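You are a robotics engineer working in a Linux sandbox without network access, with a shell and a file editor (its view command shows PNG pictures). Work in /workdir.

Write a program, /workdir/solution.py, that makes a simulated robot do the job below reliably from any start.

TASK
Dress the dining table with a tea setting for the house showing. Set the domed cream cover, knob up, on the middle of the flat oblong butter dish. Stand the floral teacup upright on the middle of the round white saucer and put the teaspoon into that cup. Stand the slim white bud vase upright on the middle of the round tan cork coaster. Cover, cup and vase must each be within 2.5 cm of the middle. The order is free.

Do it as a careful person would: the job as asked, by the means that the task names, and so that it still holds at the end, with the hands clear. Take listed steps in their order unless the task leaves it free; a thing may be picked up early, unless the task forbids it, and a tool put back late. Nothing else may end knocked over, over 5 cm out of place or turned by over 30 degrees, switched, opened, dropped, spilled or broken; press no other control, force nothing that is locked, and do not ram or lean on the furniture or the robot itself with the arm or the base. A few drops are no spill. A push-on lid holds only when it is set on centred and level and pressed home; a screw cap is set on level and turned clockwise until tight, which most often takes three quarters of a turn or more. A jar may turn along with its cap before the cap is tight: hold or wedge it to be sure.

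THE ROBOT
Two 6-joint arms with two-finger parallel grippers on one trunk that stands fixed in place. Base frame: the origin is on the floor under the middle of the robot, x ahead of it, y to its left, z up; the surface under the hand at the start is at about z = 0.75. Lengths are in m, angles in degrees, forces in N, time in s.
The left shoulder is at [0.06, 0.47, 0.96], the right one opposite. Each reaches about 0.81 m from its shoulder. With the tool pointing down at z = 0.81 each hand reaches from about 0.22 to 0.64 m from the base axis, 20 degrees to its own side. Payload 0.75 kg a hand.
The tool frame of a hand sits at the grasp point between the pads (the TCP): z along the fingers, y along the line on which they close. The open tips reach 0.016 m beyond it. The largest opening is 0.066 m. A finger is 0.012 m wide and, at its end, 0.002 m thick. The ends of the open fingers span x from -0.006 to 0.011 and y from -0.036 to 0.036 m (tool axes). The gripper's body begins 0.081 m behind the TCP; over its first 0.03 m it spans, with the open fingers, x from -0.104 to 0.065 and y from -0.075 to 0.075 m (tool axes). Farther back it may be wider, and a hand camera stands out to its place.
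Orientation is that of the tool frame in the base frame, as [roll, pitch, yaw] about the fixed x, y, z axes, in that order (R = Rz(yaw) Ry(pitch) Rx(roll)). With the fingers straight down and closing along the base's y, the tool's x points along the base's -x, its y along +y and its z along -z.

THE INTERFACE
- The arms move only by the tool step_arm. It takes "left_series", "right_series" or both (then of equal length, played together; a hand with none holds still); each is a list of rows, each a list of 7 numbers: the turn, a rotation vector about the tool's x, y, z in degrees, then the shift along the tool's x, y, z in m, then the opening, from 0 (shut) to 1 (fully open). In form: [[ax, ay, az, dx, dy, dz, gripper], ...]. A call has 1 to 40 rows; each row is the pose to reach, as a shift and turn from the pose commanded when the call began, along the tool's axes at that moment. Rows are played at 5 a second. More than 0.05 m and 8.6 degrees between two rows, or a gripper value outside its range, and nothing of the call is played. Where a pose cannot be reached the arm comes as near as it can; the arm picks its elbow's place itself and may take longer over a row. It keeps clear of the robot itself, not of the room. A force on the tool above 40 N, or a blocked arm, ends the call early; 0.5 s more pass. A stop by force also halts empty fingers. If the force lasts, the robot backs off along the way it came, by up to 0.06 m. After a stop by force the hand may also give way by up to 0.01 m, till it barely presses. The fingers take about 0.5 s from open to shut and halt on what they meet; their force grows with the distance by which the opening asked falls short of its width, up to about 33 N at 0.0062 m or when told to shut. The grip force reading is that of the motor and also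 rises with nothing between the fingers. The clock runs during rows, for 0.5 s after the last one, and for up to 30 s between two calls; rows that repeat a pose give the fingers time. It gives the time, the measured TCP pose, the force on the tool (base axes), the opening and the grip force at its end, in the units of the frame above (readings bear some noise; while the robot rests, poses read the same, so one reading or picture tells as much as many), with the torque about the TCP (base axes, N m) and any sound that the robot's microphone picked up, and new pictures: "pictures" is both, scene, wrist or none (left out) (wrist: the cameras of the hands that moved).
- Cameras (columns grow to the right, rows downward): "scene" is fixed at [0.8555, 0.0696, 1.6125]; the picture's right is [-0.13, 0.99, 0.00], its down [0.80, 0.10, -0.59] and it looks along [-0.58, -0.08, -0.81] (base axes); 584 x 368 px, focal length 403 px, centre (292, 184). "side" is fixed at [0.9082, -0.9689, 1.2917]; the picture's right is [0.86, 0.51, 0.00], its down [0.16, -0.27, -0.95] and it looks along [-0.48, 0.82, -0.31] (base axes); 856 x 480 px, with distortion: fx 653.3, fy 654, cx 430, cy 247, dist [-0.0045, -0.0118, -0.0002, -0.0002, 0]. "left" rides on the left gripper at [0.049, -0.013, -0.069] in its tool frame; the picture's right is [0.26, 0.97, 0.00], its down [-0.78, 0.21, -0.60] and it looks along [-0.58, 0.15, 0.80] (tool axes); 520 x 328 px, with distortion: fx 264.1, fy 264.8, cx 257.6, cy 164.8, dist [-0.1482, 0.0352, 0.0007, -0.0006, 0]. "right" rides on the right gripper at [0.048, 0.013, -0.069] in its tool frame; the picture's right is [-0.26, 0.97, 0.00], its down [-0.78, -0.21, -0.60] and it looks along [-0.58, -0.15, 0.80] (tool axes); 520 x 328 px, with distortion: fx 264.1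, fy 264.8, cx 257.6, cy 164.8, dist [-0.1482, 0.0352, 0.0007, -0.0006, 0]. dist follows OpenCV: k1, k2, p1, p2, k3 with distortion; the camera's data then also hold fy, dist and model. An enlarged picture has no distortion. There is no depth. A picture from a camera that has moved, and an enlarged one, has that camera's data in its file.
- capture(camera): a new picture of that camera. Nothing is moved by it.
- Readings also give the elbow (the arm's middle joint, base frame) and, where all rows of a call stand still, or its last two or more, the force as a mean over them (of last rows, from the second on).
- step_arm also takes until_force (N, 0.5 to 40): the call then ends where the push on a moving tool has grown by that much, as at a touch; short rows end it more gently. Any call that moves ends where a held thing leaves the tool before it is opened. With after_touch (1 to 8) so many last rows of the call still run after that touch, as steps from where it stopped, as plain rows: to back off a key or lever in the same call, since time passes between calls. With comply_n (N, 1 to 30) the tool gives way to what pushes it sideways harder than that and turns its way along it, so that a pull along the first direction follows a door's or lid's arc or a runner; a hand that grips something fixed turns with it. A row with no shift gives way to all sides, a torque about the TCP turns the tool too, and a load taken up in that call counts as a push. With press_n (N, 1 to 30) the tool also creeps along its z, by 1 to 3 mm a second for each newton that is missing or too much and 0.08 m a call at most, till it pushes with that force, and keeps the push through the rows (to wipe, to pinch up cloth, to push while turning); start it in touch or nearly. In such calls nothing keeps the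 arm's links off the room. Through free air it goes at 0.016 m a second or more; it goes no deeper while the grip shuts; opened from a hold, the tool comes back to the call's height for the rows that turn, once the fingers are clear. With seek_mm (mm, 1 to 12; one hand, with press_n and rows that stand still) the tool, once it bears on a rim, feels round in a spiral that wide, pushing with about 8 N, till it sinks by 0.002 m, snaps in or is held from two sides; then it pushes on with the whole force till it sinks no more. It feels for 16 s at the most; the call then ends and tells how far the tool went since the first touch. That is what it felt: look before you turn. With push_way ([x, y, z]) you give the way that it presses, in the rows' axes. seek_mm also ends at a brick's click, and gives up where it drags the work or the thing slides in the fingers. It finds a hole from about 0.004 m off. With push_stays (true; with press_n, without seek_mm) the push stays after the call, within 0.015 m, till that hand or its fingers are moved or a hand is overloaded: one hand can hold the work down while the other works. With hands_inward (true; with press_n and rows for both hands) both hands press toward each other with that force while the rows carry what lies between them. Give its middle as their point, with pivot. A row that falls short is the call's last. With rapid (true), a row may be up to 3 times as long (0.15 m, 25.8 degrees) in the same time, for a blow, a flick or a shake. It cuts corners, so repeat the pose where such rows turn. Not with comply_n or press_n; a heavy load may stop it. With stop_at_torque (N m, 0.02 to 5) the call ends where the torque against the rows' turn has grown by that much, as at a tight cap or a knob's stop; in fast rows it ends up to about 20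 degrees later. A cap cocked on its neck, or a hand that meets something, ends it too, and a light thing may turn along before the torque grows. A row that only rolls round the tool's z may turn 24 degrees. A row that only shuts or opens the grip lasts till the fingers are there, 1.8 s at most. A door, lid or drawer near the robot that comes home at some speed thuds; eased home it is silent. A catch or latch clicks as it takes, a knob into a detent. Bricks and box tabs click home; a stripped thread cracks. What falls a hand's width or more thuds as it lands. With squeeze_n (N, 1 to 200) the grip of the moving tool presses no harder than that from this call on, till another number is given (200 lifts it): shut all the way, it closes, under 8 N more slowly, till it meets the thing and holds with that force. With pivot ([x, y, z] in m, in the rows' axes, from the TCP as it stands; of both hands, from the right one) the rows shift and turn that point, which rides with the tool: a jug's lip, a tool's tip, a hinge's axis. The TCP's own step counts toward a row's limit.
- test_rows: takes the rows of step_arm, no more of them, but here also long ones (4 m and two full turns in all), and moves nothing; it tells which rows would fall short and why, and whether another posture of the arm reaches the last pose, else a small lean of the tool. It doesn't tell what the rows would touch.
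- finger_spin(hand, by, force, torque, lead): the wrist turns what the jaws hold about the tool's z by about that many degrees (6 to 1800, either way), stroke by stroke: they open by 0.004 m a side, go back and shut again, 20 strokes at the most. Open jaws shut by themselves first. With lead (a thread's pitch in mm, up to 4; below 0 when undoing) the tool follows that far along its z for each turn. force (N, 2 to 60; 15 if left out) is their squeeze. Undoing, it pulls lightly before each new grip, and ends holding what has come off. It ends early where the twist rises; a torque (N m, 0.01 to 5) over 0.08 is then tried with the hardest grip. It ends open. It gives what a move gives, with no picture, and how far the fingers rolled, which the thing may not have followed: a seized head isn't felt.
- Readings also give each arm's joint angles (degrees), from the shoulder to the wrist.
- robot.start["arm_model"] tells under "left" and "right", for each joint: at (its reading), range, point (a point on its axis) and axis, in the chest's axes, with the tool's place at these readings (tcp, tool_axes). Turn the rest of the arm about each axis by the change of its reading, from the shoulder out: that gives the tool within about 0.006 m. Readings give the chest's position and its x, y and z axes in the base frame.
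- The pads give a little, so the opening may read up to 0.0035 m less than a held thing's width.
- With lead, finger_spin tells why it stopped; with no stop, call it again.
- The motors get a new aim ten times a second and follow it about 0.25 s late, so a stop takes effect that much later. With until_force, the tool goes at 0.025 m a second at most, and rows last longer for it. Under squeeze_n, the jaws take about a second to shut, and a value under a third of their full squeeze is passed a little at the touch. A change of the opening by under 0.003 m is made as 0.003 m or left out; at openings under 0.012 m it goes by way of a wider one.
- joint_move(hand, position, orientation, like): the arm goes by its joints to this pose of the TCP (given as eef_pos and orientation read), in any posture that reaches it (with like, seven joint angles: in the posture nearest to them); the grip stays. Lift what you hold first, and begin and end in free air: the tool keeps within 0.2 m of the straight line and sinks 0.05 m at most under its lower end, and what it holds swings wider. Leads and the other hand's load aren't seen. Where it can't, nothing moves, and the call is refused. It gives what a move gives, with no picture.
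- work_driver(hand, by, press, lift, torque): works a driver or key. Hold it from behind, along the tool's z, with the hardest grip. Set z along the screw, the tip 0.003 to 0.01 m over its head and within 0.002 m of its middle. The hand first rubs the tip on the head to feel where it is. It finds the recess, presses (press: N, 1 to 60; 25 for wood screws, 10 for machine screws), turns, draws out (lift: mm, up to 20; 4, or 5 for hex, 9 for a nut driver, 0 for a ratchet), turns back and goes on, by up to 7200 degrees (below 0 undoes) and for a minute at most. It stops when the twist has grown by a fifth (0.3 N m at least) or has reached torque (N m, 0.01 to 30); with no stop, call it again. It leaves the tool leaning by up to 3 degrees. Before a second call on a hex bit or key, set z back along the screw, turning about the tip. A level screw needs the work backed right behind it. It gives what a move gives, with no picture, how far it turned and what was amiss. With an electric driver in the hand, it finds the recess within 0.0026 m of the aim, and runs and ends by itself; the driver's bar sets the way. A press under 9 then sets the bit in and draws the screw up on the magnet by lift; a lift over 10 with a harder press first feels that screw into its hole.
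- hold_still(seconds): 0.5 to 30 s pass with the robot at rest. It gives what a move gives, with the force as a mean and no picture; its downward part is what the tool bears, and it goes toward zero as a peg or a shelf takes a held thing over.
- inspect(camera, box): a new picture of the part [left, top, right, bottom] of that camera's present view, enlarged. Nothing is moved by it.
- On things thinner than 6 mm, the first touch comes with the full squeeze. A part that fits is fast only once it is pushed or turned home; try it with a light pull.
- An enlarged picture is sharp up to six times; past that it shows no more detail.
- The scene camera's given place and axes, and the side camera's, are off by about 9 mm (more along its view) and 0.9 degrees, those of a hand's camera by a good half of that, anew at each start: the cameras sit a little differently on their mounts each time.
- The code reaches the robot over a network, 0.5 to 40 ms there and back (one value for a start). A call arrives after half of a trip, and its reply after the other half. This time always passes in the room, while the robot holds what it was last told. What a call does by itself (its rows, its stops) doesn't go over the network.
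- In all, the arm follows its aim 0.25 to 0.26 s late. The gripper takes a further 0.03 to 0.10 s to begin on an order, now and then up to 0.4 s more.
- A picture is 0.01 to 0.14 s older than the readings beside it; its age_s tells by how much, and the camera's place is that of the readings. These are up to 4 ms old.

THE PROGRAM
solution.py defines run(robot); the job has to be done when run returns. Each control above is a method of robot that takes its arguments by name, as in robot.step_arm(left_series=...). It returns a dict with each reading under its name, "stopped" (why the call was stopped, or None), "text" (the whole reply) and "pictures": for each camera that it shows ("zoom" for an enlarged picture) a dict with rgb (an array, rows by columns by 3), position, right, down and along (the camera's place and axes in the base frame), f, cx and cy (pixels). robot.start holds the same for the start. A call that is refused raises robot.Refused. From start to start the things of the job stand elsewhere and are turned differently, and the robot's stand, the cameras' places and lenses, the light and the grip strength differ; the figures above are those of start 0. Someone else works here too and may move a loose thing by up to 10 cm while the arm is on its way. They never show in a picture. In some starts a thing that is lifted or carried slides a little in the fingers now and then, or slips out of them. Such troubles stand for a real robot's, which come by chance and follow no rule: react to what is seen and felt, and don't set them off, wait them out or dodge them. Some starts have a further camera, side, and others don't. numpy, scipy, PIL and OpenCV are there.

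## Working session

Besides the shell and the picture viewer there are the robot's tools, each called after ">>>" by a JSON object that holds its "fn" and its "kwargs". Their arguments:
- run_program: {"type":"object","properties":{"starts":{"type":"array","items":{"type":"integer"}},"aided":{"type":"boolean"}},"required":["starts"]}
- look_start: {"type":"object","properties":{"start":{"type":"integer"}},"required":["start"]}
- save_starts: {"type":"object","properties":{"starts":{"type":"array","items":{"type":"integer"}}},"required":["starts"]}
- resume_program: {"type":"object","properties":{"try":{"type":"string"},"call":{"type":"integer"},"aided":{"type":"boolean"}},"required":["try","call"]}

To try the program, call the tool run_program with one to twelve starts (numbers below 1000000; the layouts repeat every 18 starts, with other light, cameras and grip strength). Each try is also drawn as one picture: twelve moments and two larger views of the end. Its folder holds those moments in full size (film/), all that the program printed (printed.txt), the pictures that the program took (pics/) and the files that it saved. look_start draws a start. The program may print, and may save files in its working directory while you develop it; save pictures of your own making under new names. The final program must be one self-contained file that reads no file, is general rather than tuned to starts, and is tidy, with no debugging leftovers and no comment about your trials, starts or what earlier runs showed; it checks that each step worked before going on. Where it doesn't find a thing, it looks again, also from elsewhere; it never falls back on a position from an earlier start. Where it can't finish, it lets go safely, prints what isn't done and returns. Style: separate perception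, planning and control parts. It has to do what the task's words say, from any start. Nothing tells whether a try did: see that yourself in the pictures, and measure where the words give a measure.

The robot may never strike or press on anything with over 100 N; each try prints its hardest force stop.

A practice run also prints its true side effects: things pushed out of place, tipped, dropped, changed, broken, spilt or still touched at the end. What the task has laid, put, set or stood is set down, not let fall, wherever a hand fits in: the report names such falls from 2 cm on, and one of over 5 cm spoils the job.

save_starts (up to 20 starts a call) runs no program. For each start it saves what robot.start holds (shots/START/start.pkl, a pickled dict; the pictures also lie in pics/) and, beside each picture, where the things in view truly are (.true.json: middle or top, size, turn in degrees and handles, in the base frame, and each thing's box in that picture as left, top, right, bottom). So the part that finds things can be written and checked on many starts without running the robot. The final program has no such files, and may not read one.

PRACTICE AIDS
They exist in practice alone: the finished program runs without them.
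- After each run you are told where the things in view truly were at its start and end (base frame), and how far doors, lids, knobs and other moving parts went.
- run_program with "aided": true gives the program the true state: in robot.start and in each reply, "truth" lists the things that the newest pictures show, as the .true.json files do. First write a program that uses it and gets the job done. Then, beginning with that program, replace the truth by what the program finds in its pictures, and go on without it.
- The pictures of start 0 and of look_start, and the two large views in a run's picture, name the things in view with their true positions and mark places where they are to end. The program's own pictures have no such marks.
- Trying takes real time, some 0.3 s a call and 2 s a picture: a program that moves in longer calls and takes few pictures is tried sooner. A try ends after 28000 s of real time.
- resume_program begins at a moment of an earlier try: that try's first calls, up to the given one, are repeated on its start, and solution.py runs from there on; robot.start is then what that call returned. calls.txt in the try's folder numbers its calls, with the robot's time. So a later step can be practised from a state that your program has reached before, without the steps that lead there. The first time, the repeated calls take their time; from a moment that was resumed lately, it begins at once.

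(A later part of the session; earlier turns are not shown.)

View /workdir/runs/031_start16/film.png

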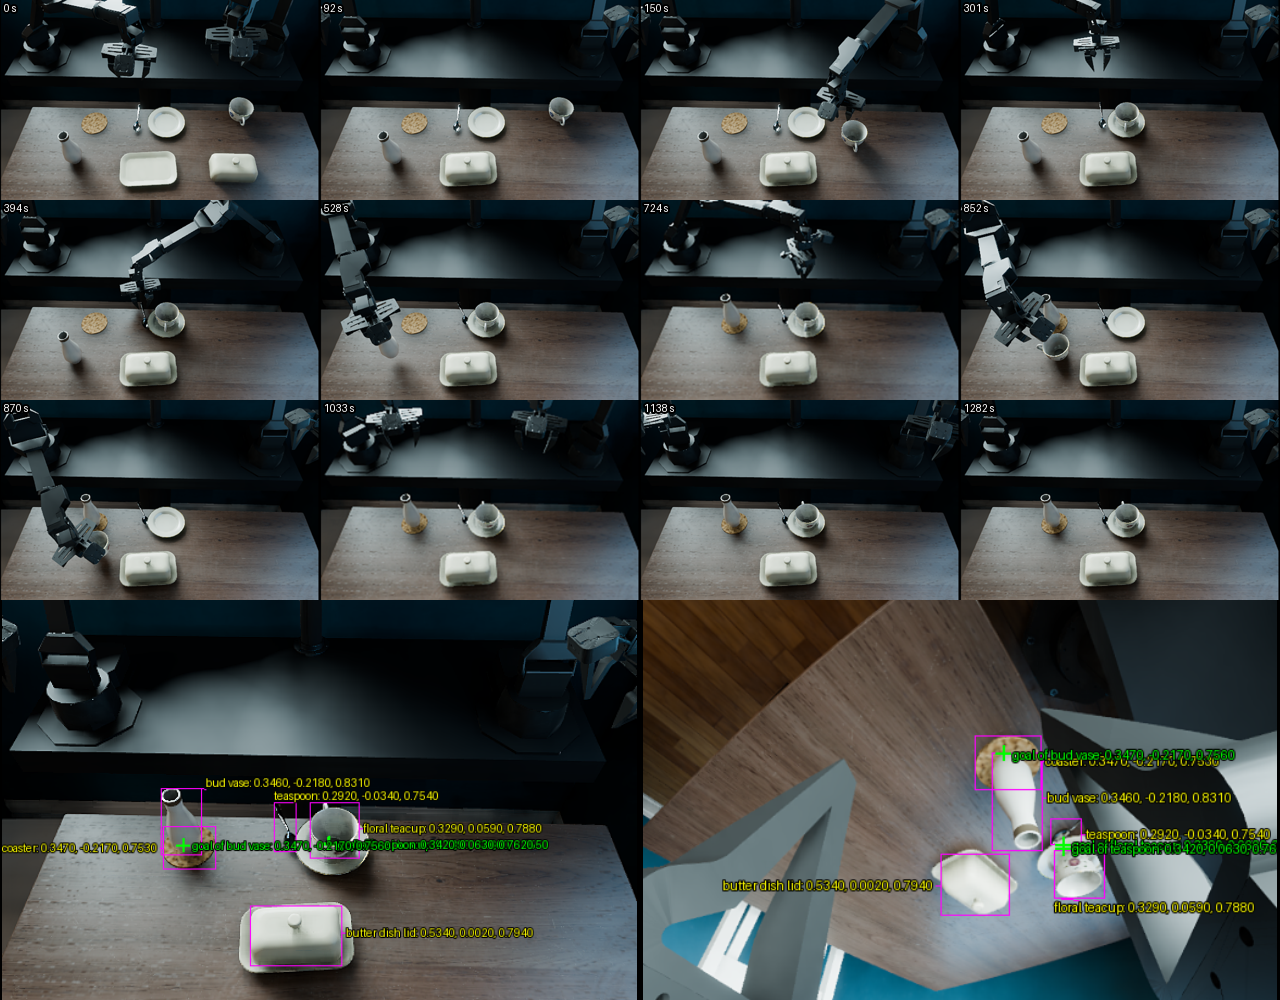

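```bash
cd /workdir && sed -n 196,330p runs/031_start16/log.txt | cut -c1-260 | grep -v -E "^\[[0-9]+ [0-9]+s\] (reach|go|swing)" | head -70; cat dev/x_debug.py
```

```text
[194 394s]     err [-1.2  1.  -0. ] spo[4.  2.8 2.2]t13
[199 410s] shut width 6.4 z 766.0 tips -0.1 sag [ 0.   0.3  0.2 -0.8 -0.3  0.3] cpu 0.0
[199 410s] pick_up ok cpu 20.2
[200 412s] MOVED spoon [0.302, -0.028, 0.756] -> [0.306, -0.044, 0.759] yaw 11.0 11.0 tilt 13
[201 414s] MOVED spoon [0.306, -0.044, 0.759] -> [0.292, -0.034, 0.754] yaw 11.0 20.0 tilt 10
[201 414s] DROPPED spoon from 0.02 [306.  -35.9 770.2]
[201 414s] GAPS [[0.8, 1.2, 0.2], [0.7, 0.9, 0.4], [-0.0, 0.1, -1.1], [0.7, 0.9, -3.3], [-0.9, -0.9, 1.0]] q [-70.7  25.1  46.2   7.4  68.4  88.3] sag [ 0.   0.3  0.2 -0.8 -0.3  0.3]
[201 414s] SETBACK in reach own drop of the spoon
[201 414s] deliver ok cpu 0.0
[210 430s] find spoon spots 4 -> [289. -32. 764.] 0.51 cpu 13.8
[212 430s] find spoon spots 4 -> [304. -30. 750.] 0.51 cpu 3.8
[214 430s] find spoon spots 45 -> [289. -31. 764.] 0.52 cpu 45.1
[216 430s] find spoon spots 4 -> [303. -31. 750.] 0.50 cpu 3.0
[217 430s] find spoon spots 4 -> None 0.00 cpu 3.3
[218 430s] find spoon spots 4 -> None 0.00 cpu 2.5
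[219 430s] find spoon spots 4 -> None 0.00 cpu 2.4
[220 430s] find spoon spots 4 -> None 0.00 cpu 2.5
[221 430s] find spoon spots 4 -> None 0.00 cpu 2.5
[222 430s] find spoon spots 4 -> None 0.00 cpu 2.5
[223 430s] find spoon spots 4 -> None 0.00 cpu 2.4
[223 430s] LOOK 35 dis:93/96/95/88 sau:91/97/93/91 vas:77/84/95/78 coa:79/76/99/96 cov:75/93/92/87 cup:81/82/89/76
[223 430s]     left corr [-0.4 -1.6  0.6  0.4  0.   0.5] w 66.1
[223 430s]     right corr [ 0.2  0.3  0.3 -0.1  0.1 -0. ] w 66.1
[223 430s]     err [-1.3  1.   0. ] 
[223 430s] plan vase right goal [ 345. -216.  756.] tilt 0 q [40. 66. 95.  4. 60.  1.] cpu 0.0
[227 511s] LOOK 36 dis:95/98 sau:91/- vas:74/98 coa:80/- cov:78/- cup:81/-
[227 511s]     right corr [ 2.   2.2  3.1 -0.3  0.6 -0.5] w 66.1
[227 511s]     err [-1.   1.1  0. ] 
[230 513s] LOOK 37 dis:95/- sau:91/- vas:73/98 coa:80/- cov:78/- cup:81/-
[230 513s]     right corr [ 0.2  0.2 -0.1 -0.   0.1  0.1] w 66.1
[230 513s]     err [-1.   1.2  0. ] 
[235 520s] LOOK 38 dis:95/- sau:91/- vas:74/95 coa:80/- cov:79/- cup:81/-
[235 520s]     right corr [ 0.5 -0.2 -0.4  0.   0.1  0. ] w 66.1
[235 520s]     err [-1.1  1.2  0. ] 
[238 525s] shut width 28.3 z 881.3 tips 115.3 sag [ 0.1  0.6 -0.2 -0.8  0.2  0.4] cpu 0.0
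[238 525s] pick_up ok cpu 1.7
[239 528s] MOVED vase [0.496, -0.257, 0.825] -> [0.494, -0.259, 0.862] yaw -82.0 -82.0 tilt 1
[241 528s] LOOK 39 dis:95/98 sau:92/- coa:80/- cov:77/- cup:82/- vas:94/95
[241 528s]     right corr [-0.2  0.5 -0.5 -0.1  0.   0. ] w 28.3 grip [ 0.1  0.1 -0.3] [ 0.2 -0.2 -0.4] tilt 0.8
[241 528s]     err [-1.1  1.2  0. ] vas[-0.4  0.3 -0. ]t1
[241 528s] safest_path heights 4 4 4 4 4 4 4 4 4 4 4 4 cpu 0.5
[244 534s] LOOK 40 dis:-/98 sau:-/98 coa:86/91 cov:-/59 cup:-/- vas:94/95
[244 534s]     right corr [-0.4 -1.7 -1.   0.1 -0.5  0.5] w 28.3 grip [ 0.  -0.1 -0.3] [-0.2 -0.1  0.2] tilt 1.2
[244 534s]     err [-1.1  0.7 -0. ] vas[-0.2  0.3 -1.4]t1
[249 540s] LOOK 41 dis:-/97 sau:-/99 coa:85/96 cov:-/- cup:-/- vas:91/94
[249 540s]     right corr [-1.  -0.5 -0.9  0.1 -0.2  0.1] w 28.3 grip [-0.   0.   0.1] [-0.  0.  0.] tilt 0.1
[249 540s]     err [-1.4  0.8 -0. ] vas[-1.4 -0.1 -2.3]t1
[249 540s] bring ok cpu 2.1
[252 545s] open width 66.1 z 885.3 cpu 0.0
[254 545s] LOOK 42 dis:-/94 sau:-/- coa:87/96 cov:-/82 cup:-/- vas:86/95
[254 545s]     right corr [-0.5 -0.6  1.   0.  -0.2  0.1] w 66.1
[254 545s]     err [-1.4  1.  -0. ] 
[254 545s] set_down ok cpu 0.7
[254 545s] deliver ok cpu 3.5
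[264 557s] find spoon spots 4 -> [300. -31. 750.] 0.51 cpu 13.6
[266 557s] find spoon spots 4 -> [304. -30. 750.] 0.51 cpu 3.7
[269 557s] find spoon spots 45 -> [301. -29. 765.] 0.52 cpu 43.9
[271 557s] find spoon spots 4 -> [303. -32. 750.] 0.49 cpu 3.1
[272 557s] find spoon spots 4 -> None 0.00 cpu 3.2
[273 557s] find spoon spots 4 -> None 0.00 cpu 2.4
[274 557s] find spoon spots 4 -> None 0.00 cpu 2.5
[275 557s] find spoon spots 4 -> None 0.00 cpu 2.6
[276 557s] find spoon spots 4 -> None 0.00 cpu 2.5
[277 557s] find spoon spots 4 -> None 0.00 cpu 2.3
[278 557s] find spoon spots 4 -> None 0.00 cpu 2.4
[278 557s] LOOK 43 dis:91/96/95/88 sau:91/97/92/91 coa:82/72/98/85 cov:74/94/91/87 cup:82/82/88/76 vas:77/83/94/81
[278 557s]     left corr [ 0.3 -0.3  0.3  0.2 -0.2 -0.1] w 66.1
[278 557s]     right corr [ 0.2  1.4 -0.3  0.1  0.2 -0.2] w 66.1
[278 557s]     err [-1.2  0.8 -0. ] 
[285 637s] find spoon spots 4 -> [288. -34. 766.] 0.54 cpu 13.0
# ---------------------------------------------------------------- debug wrappers (dev only)
import time as _time, pickle as _pickle, traceback as _tb
_NAMES={'butter dish lid':'cover','floral teacup':'cup','teaspoon':'spoon','bud vase':'vase','coaster':'coaster','gold-rimmed saucer':'saucer','butter dish':'dish'}
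_log=open('log.txt','w'); _S={'n':0,'truth':{},'t':0,'calls':0}
np.set_printoptions(suppress=True,precision=1,linewidth=220)
def _p(*a): print(f"[{_S['calls']} {_S['t']:.0f}s]",*a,file=_log,flush=True)
_print=print
class _Robot:
    def __init__(s,r): s._r=r; s.start=r.start; s.Refused=r.Refused; s._take(r.start)
    def _take(s,rep):
        _S['t']=rep.get('time',_S['t'])
        for o in rep.get('truth') or []:
            if o['name'] in _NAMES and 'centre' in o: 
                k=_NAMES[o['name']]; old=_S['truth'].get(k); _S['truth'][k]=o
                if old and k not in _S.get('busy',()) and length(np.subtract(old['centre'],o['centre']))>0.004: _p('MOVED',k,old['centre'],'->',o['centre'],'yaw',old.get('yaw'),o.get('yaw'),'tilt',o.get('tilt'))
        if rep.get('stopped'): _p('STOPPED',rep['stopped'],'|',rep['text'][:300].replace('\n',' '))
        for l in rep.get('text','').split('\n'):
            if any(w in l.lower() for w in ('sound','heard','thud','short')): _p('TEXT',l[:200])
    def __getattr__(s,k):
        f=getattr(s._r,k)
        def g(**kw):
            rep=f(**kw); _S['calls']+=1; s._take(rep)
            if _S.get('rec') is not None and k in ('capture','inspect'): _S['rec'].append((k,kw,_pack(list(rep['pictures'].values())[0])))
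            return rep
        return g
def _draw(view,poses):
    im=np.ascontiguousarray((255*(np.clip(view.image,0,255)/255)**0.8).astype(np.uint8))
    for name in poses:
        o=seen_outline(view,name,poses,90)
        for p in view.pixels(carry(poses[name],o.points)):
            x,y=np.round(p).astype(int)
            if 0<=x<im.shape[1] and 0<=y<im.shape[0]: im[y:y+2,x:x+2]=(255,0,0)
    return cv2.resize(im,(600,368))
_MID={'cover':(0,0,.0372),'cup':(.0143,0,.033),'vase':(0,0,.075),'spoon':(0,0,.0068),'dish':(0,0,.0075),'saucer':(0,0,.0078),'coaster':(0,0,.003)}
_commit=Scene.commit
def _c(self,views,poses):
    before={s:h.pose for s,h in self.hands.items()}; grips={s:h.grip for s,h in self.hands.items()}
    _commit(self,views,poses); _S['n']+=1; n=_S['n']
    cv2.imwrite(f'look{n:02d}.jpg',np.hstack([_draw(v,poses) for v in views[:3]])[...,::-1])
    _S['busy']=[h.held for h in self.hands.values()]
    _p(f'LOOK {n}',' '.join(f"{name[:3]}:"+'/'.join(('%d'%(e*100) if s>0.15 else '-') for s,e in [evidence(v,name,poses) for v in views]) for name in poses))
    for v in views:
        if v.camera in self.hands:
            h=self.hands[v.camera]; sc=[1e3,1e3,1e3,57,57,57]
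            _p('   ',v.camera,'corr',difference(h.pose,before[v.camera])*sc,f'w {h.width*1e3:.1f}',*(['grip',difference(h.grip,grips[v.camera])[3:]*57,(carry(h.grip,_MID[h.held])-carry(grips[v.camera],_MID[h.held]))*1e3,f'tilt {tilt_of(poses[h.held]):.1f}'] if h.held else []))
    if _S['truth']:
        e={k:(carry(poses[k],_MID[k])-_S['truth'][k]['centre'])*1e3 for k in poses if k in _S['truth']}
        g=np.median(list(e.values()),0)*[1,1,0]
        _p('    err',g,' '.join(f"{k[:3]}{x-g}"+(f"t{_S['truth'][k].get('tilt')}" if _S['truth'][k].get('tilt') else '') for k,x in e.items() if length(x-g)>3 or _S['truth'][k].get('tilt')))
Scene.commit=_c
def _wrap(f,show):
    def g(*a,**k):
        t=_time.process_time()
        try: r=f(*a,**k)
        except Setback as e: _p('SETBACK in',f.__name__,e); raise
        if f.__name__!='check_hold': _p(f.__name__,show(r,*a),f'cpu {_time.process_time()-t:.1f}')
        return r
    return g
Scene.find=_wrap(Scene.find,lambda r,s,v,n,sp,*a:f'{n} spots {len(sp)} -> {None if r[0] is None else np.round(r[0][:3,3]*1e3)} {r[1]:.2f}')
_show=lambda r,s,n,*a:f'{n if isinstance(n,str) else n.held} '+('none' if not r else f'{r[0].side} goal {np.round(r[2][:3,3]*1e3)} tilt {180-tilt_of(r[2]@r[1]):.0f} q {np.degrees(r[0].joints_for(r[2]@r[1])[0]).round()}')
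Planner.plan=_wrap(Planner.plan,_show); Planner.aside=_wrap(Planner.aside,_show)
Planner.safest_path=_wrap(Planner.safest_path,lambda r,s,h,g:'heights '+' '.join('%d'%round((lowest(h.held,T@h.grip)-TABLE_Z)*100) for T in r))
_go=Hand.go
def _g(self,poses,*a,**k):
    _go(self,poses,*a,**k); _S['gaps']=_S.get('gaps',[])[-4:]+[np.round(difference(poses[-1],self.pose)[:3]*1e3,1).tolist()]
Hand.go=_g
_reach=Hand.reach
def reach(self,*a):
    try: _reach(self,*a)
    except Setback: _p('GAPS',_S.get('gaps'),'q',np.degrees(self.joints),'sag',np.degrees(self.sag)); raise
Hand.reach=reach
Hand.reach=_wrap(Hand.reach,lambda r,h,T,*a:f'miss {difference(T,h.pose)*[1e3,1e3,1e3,57,57,57]}')
Hand.shut=_wrap(Hand.shut,lambda r,h:f'width {h.width*1e3:.1f} z {h.pose[2,3]*1e3:.1f} tips {room_below(h.pose,h.width,{})*1e3:.1f} sag {np.degrees(h.sag)}')
Hand.open=_wrap(Hand.open,lambda r,h,o:f'width {h.width*1e3:.1f} z {h.pose[2,3]*1e3:.1f}')
for _n in ('pick_up','deliver','set_down','bring','put_back','check_hold'): globals()[_n]=_wrap(globals()[_n],lambda r,*a:'ok')
def _pack(p): return {**{k:v for k,v in p.items() if k!='rgb'},'png':cv2.imencode('.png',np.ascontiguousarray(p['rgb']))[1]}
_vinit=View.__init__
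def _vi(self,picture,*a): _vinit(self,picture,*a); self.picture=picture
View.__init__=_vi
def _state(sc):
    d={k:v for k,v in sc.__dict__.items() if k not in ('robot','hands','fixed','lenses','overview','before_spoon')}
    d['fixed']={k:(b.pose,b.prior,b.doubt) for k,b in sc.fixed.items()}
    d['lenses']={k:{**p,'rgb':p['rgb'].shape} for k,p in sc.lenses.items()}
    d['hands']={s:{k:v for k,v in h.__dict__.items() if k not in ('robot','arm')} for s,h in sc.hands.items()}
    d['start']={k:v for k,v in sc.robot.start.items() if k in ('arm_model','chest position','chest axes')}
    o=sc.overview
    d['overview']=None if o is None else (_pack(o.picture),o.carrier.pose,o.change is not None)
    d['before_spoon']=None if sc.before_spoon is None else cv2.imencode('.png',np.clip(sc.before_spoon+0.5,0,255).astype(np.uint8))[1]
    return _pickle.dumps(d)
def _record(f):
    def g(self,*a):
        st=_state(self); _S['rec']=[]
        r=f(self,*a)
        _pickle.dump(dict(kind=f.__name__,args=[x.side if isinstance(x,Hand) else x for x in a],state=st,calls=_S['rec'],truth=dict(_S['truth']),result=r),open(f"state{_S['n']:02d}.pkl",'wb')); _S['rec']=None
        return r
    return g
Scene.look=_record(Scene.look); Scene.survey=_record(Scene.survey)
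_run=run
def run(robot):
    try: _run(_Robot(robot))
    except Exception: _p(_tb.format_exc()); raise
    _print('end:',' '.join(f"{k} {apart(frame(_S['truth'][k]['centre'])@frame(rotation=turn('z',_S['truth'][k]['yaw']))@frame(np.negative(_MID[k])),frame(_S['truth'][b]['centre']))*1e3:.0f}" for k,b in BASES.items() if k in _S['truth'] and b in _S['truth']))
    _print('looks',_S['n'],'cpu',round(_time.process_time()))
```

```bash
cd /workdir && sed -n 140,166p runs/031_start3/log.txt | cut -c1-260
```

```text
[116 213s] LOOK 26 dis:95/97 sau:95/87 vas:89/97 coa:81/- spo:65/74 cov:84/58 cup:80/88
[116 213s]     left corr [-1.1  2.2 -3.9  0.8  0.3  0.2] w 32.0
[116 213s]     err [-3.7  0.4  0. ] 
[118 221s] reach miss [-0.2 -0.1  0.3 -0.  -0.  -0.2] cpu 0.0
[120 221s] LOOK 27 dis:95/97 sau:94/96 vas:88/- coa:81/- spo:66/84 cov:88/74 cup:80/80
[120 221s]     left corr [1.3 0.6 0.4 0.1 0.  0.2] w 32.0
[120 221s]     err [-4.1  0.5  0. ] 
[125 230s] reach miss [ 0.8 -2.5  3.  -0.7 -0.1 -0.1] cpu 0.0
[127 230s] LOOK 28 dis:95/93 sau:95/99 vas:88/- coa:82/- spo:66/85 cov:87/71 cup:78/-
[127 230s]     left corr [-0.1  0.8  0.4 -0.1  0.3 -0.2] w 32.0
[127 230s]     err [-3.3  0.5  0. ] 
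[132 237s] reach miss [-0.7  0.3  0.   0.2  0.1 -0.2] cpu 0.0
[134 241s] shut width 6.8 z 767.9 tips 0.1 sag [-0.1  0.7  0.3 -0.2 -0.3  0. ] cpu 0.0
[134 241s] pick_up ok cpu 4.5
[135 243s] MOVED spoon [0.37, -0.049, 0.758] -> [0.37, -0.047, 0.77] yaw 0.0 0.0 tilt 1
[135 243s] reach miss [ 0.1 -1.9  7.4 -0.6 -0.1 -0.2] cpu 0.0
[137 243s] LOOK 29 dis:95/- sau:95/99 vas:88/- coa:82/- cov:88/- cup:80/77 spo:61/91
[137 243s]     left corr [-0.7  0.2  0.1  0.  -0.1 -0.2] w 6.6 grip [-1.5 -0.1  0.4] [ 0.2 -0.3 -0.5] tilt 2.2
[137 243s]     err [-3.8  0.4  0. ] spo[ 0.  -0.2  0.3]t1
[137 243s] safest_path heights 2 2 2 4 5 6 8 9 9 9 9 9 cpu 0.6
[138 249s] TEXT heard: thud, thud
[138 249s] DROPPED spoon from 0.092 [253.9  13.3 866.7]
[138 249s] SETBACK in bring own drop of the spoon
[138 249s] deliver ok cpu 2.0
[139 251s] MOVED spoon [0.366, -0.074, 0.032] -> [0.399, -0.103, 0.008] yaw -162.0 -135.0 tilt 176
[145 262s] find spoon spots 4 -> None 0.00 cpu 11.7
[146 262s] find spoon spots 4 -> None 0.00 cpu 3.0
```

```bash
cd /workdir && sed -n 288,420p runs/031_start8/log.txt | cut -c1-220 | grep -v -E "reach miss|err \[|find spoon" | head -90
```

```text
[247 443s] plan spoon right goal [ 400. -175.  765.] tilt 15 q [ 48.  50. 101. -19.  32.  66.] cpu 4.2
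[252 468s] LOOK 52 dis:97/96 sau:92/89 coa:89/88 cov:84/76 cup:84/87 spo:55/77 vas:95/96
[252 468s]     right corr [ 0.3  1.4 -0.7  0.  -0.3 -0.1] w 44.0
[256 476s] LOOK 53 dis:98/98 sau:93/90 coa:91/93 cov:82/77 cup:85/92 spo:62/79 vas:94/-
[256 476s]     right corr [ 0.9 -0.5  0.1 -0.3 -0.   0. ] w 44.0
[262 488s] LOOK 54 dis:98/94 sau:93/88 coa:90/- cov:83/79 cup:86/90 spo:60/76 vas:94/-
[262 488s]     right corr [ 1.2 -0.3 -0.5  0.1 -0.   0.2] w 44.0
[265 500s] shut width 27.3 z 767.0 tips -1.1 sag [ 0.1  0.1  0.   0.7 -0.2 -0.4] cpu 0.0
[265 500s] pick_up ok cpu 16.9
[266 502s] MOVED spoon [0.362, -0.078, 0.768] -> [0.362, -0.079, 0.791] yaw -154.0 -154.0 tilt 11
[268 502s] LOOK 55 dis:98/81 sau:87/73 coa:92/- cov:81/83 cup:89/87 vas:94/- spo:60/66
[268 502s]     right corr [-0.1 -0.4  0.7  0.1  0.2  0.2] w 27.3 grip [ 4.  -2.4 -0.8] [-4.   1.   1.4] tilt 167.9
[268 502s] SETBACK in bring there is no way to carry the spoon
[269 511s] shut width 27.3 z 792.3 tips 24.2 sag [ 0.1  0.6  0.2  1.  -0.1 -0.7] cpu 0.0
[271 511s] LOOK 56 dis:98/80 sau:85/75 coa:92/- cov:81/86 cup:89/87 vas:94/- spo:61/65
[271 511s]     right corr [ 0.3  0.2 -0.1  0.1 -0.  -0. ] w 27.3 grip [ 1.2 -0.3  0.7] [-0.2 -0.8  0.1] tilt 167.1
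[271 511s] SETBACK in bring there is no way to carry the spoon
[272 520s] shut width 27.3 z 792.6 tips 24.5 sag [ 0.1  0.6  0.2  1.  -0.1 -0.7] cpu 0.0
[274 520s] LOOK 57 dis:98/80 sau:86/79 coa:92/- cov:82/82 cup:88/88 vas:94/- spo:60/67
[274 520s]     right corr [ 0.1  0.2 -0.2 -0.  -0.  -0. ] w 27.3 grip [ 1.3  0.3 -0.8] [-0.2  0.7  0.6] tilt 166.6
[274 520s] SETBACK in bring there is no way to carry the spoon
[275 529s] shut width 27.3 z 792.7 tips 24.6 sag [ 0.1  0.6  0.2  1.  -0.1 -0.7] cpu 0.0
[277 529s] LOOK 58 dis:98/80 sau:89/81 coa:92/- cov:83/82 cup:88/84 vas:94/- spo:63/65
[277 529s]     right corr [-0.1 -0.   0.2 -0.  -0.  -0. ] w 27.3 grip [ 1.3 -2.8 -0.6] [-0.5  0.3 -0.7] tilt 163.4
[277 529s] SETBACK in bring there is no way to carry the spoon
[278 537s] shut width 27.3 z 793.5 tips 25.5 sag [ 0.1  0.6  0.2  1.  -0.1 -0.7] cpu 0.0
[278 537s] safest_path heights 2 3 3 cpu 0.3
[280 543s] put_back ok cpu 0.3
[281 544s] open width 44.2 z 775.0 cpu 0.0
[281 544s] deliver ok cpu 27.6
[287 553s] LOOK 59 dis:97/97/95 sau:95/98/91 coa:88/87/87 cov:77/89/79 cup:87/83/82 vas:94/93/83 spo:72/-/49
[287 553s]     left corr [-0.7  0.4  0.   0.  -0.1  0.1] w 65.6
[287 553s]     right corr [-2.1 -0.7  1.5 -0.2  0.  -0.2] w 66.0
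[287 553s] plan spoon none cpu 0.3
[287 553s] plan spoon none cpu 0.4
[287 553s] plan spoon none cpu 0.4
[287 553s] plan spoon none cpu 0.4
[287 553s] plan spoon right goal [ 500. -275.  765.] tilt 30 q [   5.   27.   59.   32.   74. -126.] cpu 4.0
[291 571s] LOOK 60 dis:96/98 sau:94/84 coa:84/85 cov:79/91 cup:85/78 vas:94/93 spo:72/68
[291 571s]     right corr [-1.1  2.6 -3.2 -0.2 -0.4  0.1] w 44.0
[295 580s] LOOK 61 dis:98/98 sau:94/89 coa:91/98 cov:80/81 cup:83/81 vas:95/- spo:70/66
[295 580s]     right corr [ 2.4 -1.3  1.1 -0.   0.2  0. ] w 44.0
[302 592s] LOOK 62 dis:98/98 sau:94/82 coa:91/- cov:84/78 cup:88/86 vas:94/- spo:58/66
[302 592s]     right corr [ 1.1 -0.6  0.2 -0.3  0.1  0.2] w 44.0
[306 606s] shut width 27.1 z 768.7 tips -0.1 sag [ 0.2  0.2  0.2  0.5 -0.3 -0.3] cpu 0.0
[306 606s] pick_up ok cpu 16.3
[307 608s] MOVED spoon [0.356, -0.079, 0.767] -> [0.354, -0.083, 0.793] yaw -156.0 -156.0 tilt 11
[309 608s] LOOK 63 dis:98/72 sau:89/79 coa:92/- cov:84/85 cup:91/84 vas:94/- spo:59/69
[309 608s]     right corr [-1.2 -1.1  1.4  0.5  0.3  0.2] w 27.1 grip [ 0.2 -0.3  0.9] [-2.2  0.6  2.7] tilt 169.7
[309 608s] SETBACK in bring there is no way to carry the spoon
[310 616s] shut width 27.1 z 797.6 tips 28.7 sag [ 0.1  0.5  0.   0.2 -0.6  0. ] cpu 0.0
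[312 616s] LOOK 64 dis:98/67 sau:90/76 coa:92/- cov:82/85 cup:91/84 vas:94/- spo:62/64
[312 616s]     right corr [-0.2 -0.1  0.  -0.   0.1 -0. ] w 27.1 grip [ 1.  -2.6 -1.1] [-1.7  0.4 -0. ] tilt 166.7
[312 616s] safest_path heights 4 5 6 6 6 6 5 5 5 6 8 9 9 9 9 9 9 9 8 6 5 4 3 cpu 0.4
[316 628s] LOOK 65 dis:99/- sau:-/64 coa:90/95 cov:82/- cup:-/79 vas:99/- spo:79/73
[316 628s]     right corr [-0.1 -0.1 -1.2  0.2 -0.1 -0.9] w 27.1 grip [-5.1  9.2  3.5] [ 7.5 -0.1 -1.3] tilt 172.9
[320 633s] LOOK 66 dis:99/- sau:-/55 coa:92/99 cov:76/- cup:-/82 vas:99/- spo:78/74
[320 633s]     right corr [-1.2  0.3 -1.2  0.1  0.2 -0.1] w 27.1 grip [-13.3  -0.    7.5] [ 2.8 -0.3 -3. ] tilt 164.1
[320 633s] bring ok cpu 2.8
[325 645s] GAPS [[-2.8, 0.5, -4.4], [-2.9, 0.5, -4.3], [-2.9, 0.5, -4.3], [-2.7, 0.3, -4.5], [-2.8, 0.3, -4.4]] q [   1.3   32.6   74.6   52.4   60.6 -154.3] sag [-0.1  0.3 -0.2 -0.5 -0.1  0.1]
[325 645s] SETBACK in reach the right hand does not get where it is sent
[325 645s] SETBACK in set_down the right hand does not get where it is sent
[326 647s] shut width 27.1 z 767.7 tips -3.5 sag [-0.1  0.3 -0.2 -0.5 -0.1  0.1] cpu 0.0
[329 648s] LOOK 67 dis:98/82 sau:98/55 coa:91/- cov:80/76 cup:82/86 vas:93/- spo:79/76
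[329 648s]     right corr [ 1.1  0.8  2.5 -0.3 -0.3  0. ] w 27.1 grip [2.3 0.3 0.5] [ 0.2 -1.4 -0.1] tilt 175.3
[329 648s] SETBACK in bring there is no way to carry the spoon
[330 657s] shut width 27.1 z 779.7 tips 8.5 sag [-0.1  0.6 -0.1 -0.4 -0.3  0.2] cpu 0.0
[332 657s] LOOK 68 dis:98/86 sau:98/61 coa:90/- cov:80/- cup:86/83 vas:94/- spo:74/72
[332 657s]     right corr [-0.6 -0.2  1.2 -0.4  0.1 -0.1] w 27.1 grip [-0.8  0.4  2.6] [ 0.4 -1.7  0.2] tilt 175.8
[332 657s] SETBACK in bring there is no way to carry the spoon
[333 666s] shut width 27.1 z 781.8 tips 10.5 sag [-0.1  0.6 -0.1 -0.4 -0.3  0.2] cpu 0.0
[333 666s] safest_path heights 4 5 7 8 10 11 13 14 16 17 19 19 19 19 19 19 19 19 19 19 19 19 19 19 19 19 19 19 19 19 19 19 cpu 0.3
[336 686s] MOVED cup [0.375, -0.018, 0.788] -> [0.371, -0.025, 0.798] yaw 2.0 1.0 tilt 15
[336 686s] MOVED saucer [0.366, -0.019, 0.759] -> [0.366, -0.019, 0.769] yaw 4.0 3.0 tilt 15
[337 687s] MOVED cup [0.371, -0.025, 0.798] -> [0.357, -0.04, 0.794] yaw 1.0 4.0 tilt 19
[337 687s] put_back ok cpu 0.3
[338 688s] MOVED saucer [0.366, -0.019, 0.771] -> [0.368, -0.015, 0.771] yaw 3.0 1.0 tilt 19
[338 688s] open width 43.6 z 777.5 cpu 0.0
[338 688s] deliver ok cpu 24.7
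[339 694s] MOVED cup [0.359, -0.037, 0.794] -> [0.368, -0.024, 0.788] yaw 0.0 -2.0 tilt 0
[339 694s] MOVED saucer [0.368, -0.015, 0.771] -> [0.371, -0.01, 0.759] yaw 1.0 2.0 tilt 0
[368 699s] LOOK 69 dis:95/95/93/93 sau:94/98/92/93 coa:90/87/83/68 cov:71/86/80/71 cup:84/84/78/83 vas:94/92/83/95
[368 699s]     left corr [-0.2 -0.3  0.1  0.   0.   0.1] w 65.6
[368 699s]     right corr [ 0.7  1.7 -0.3  0.2  0.   0.4] w 66.0
```

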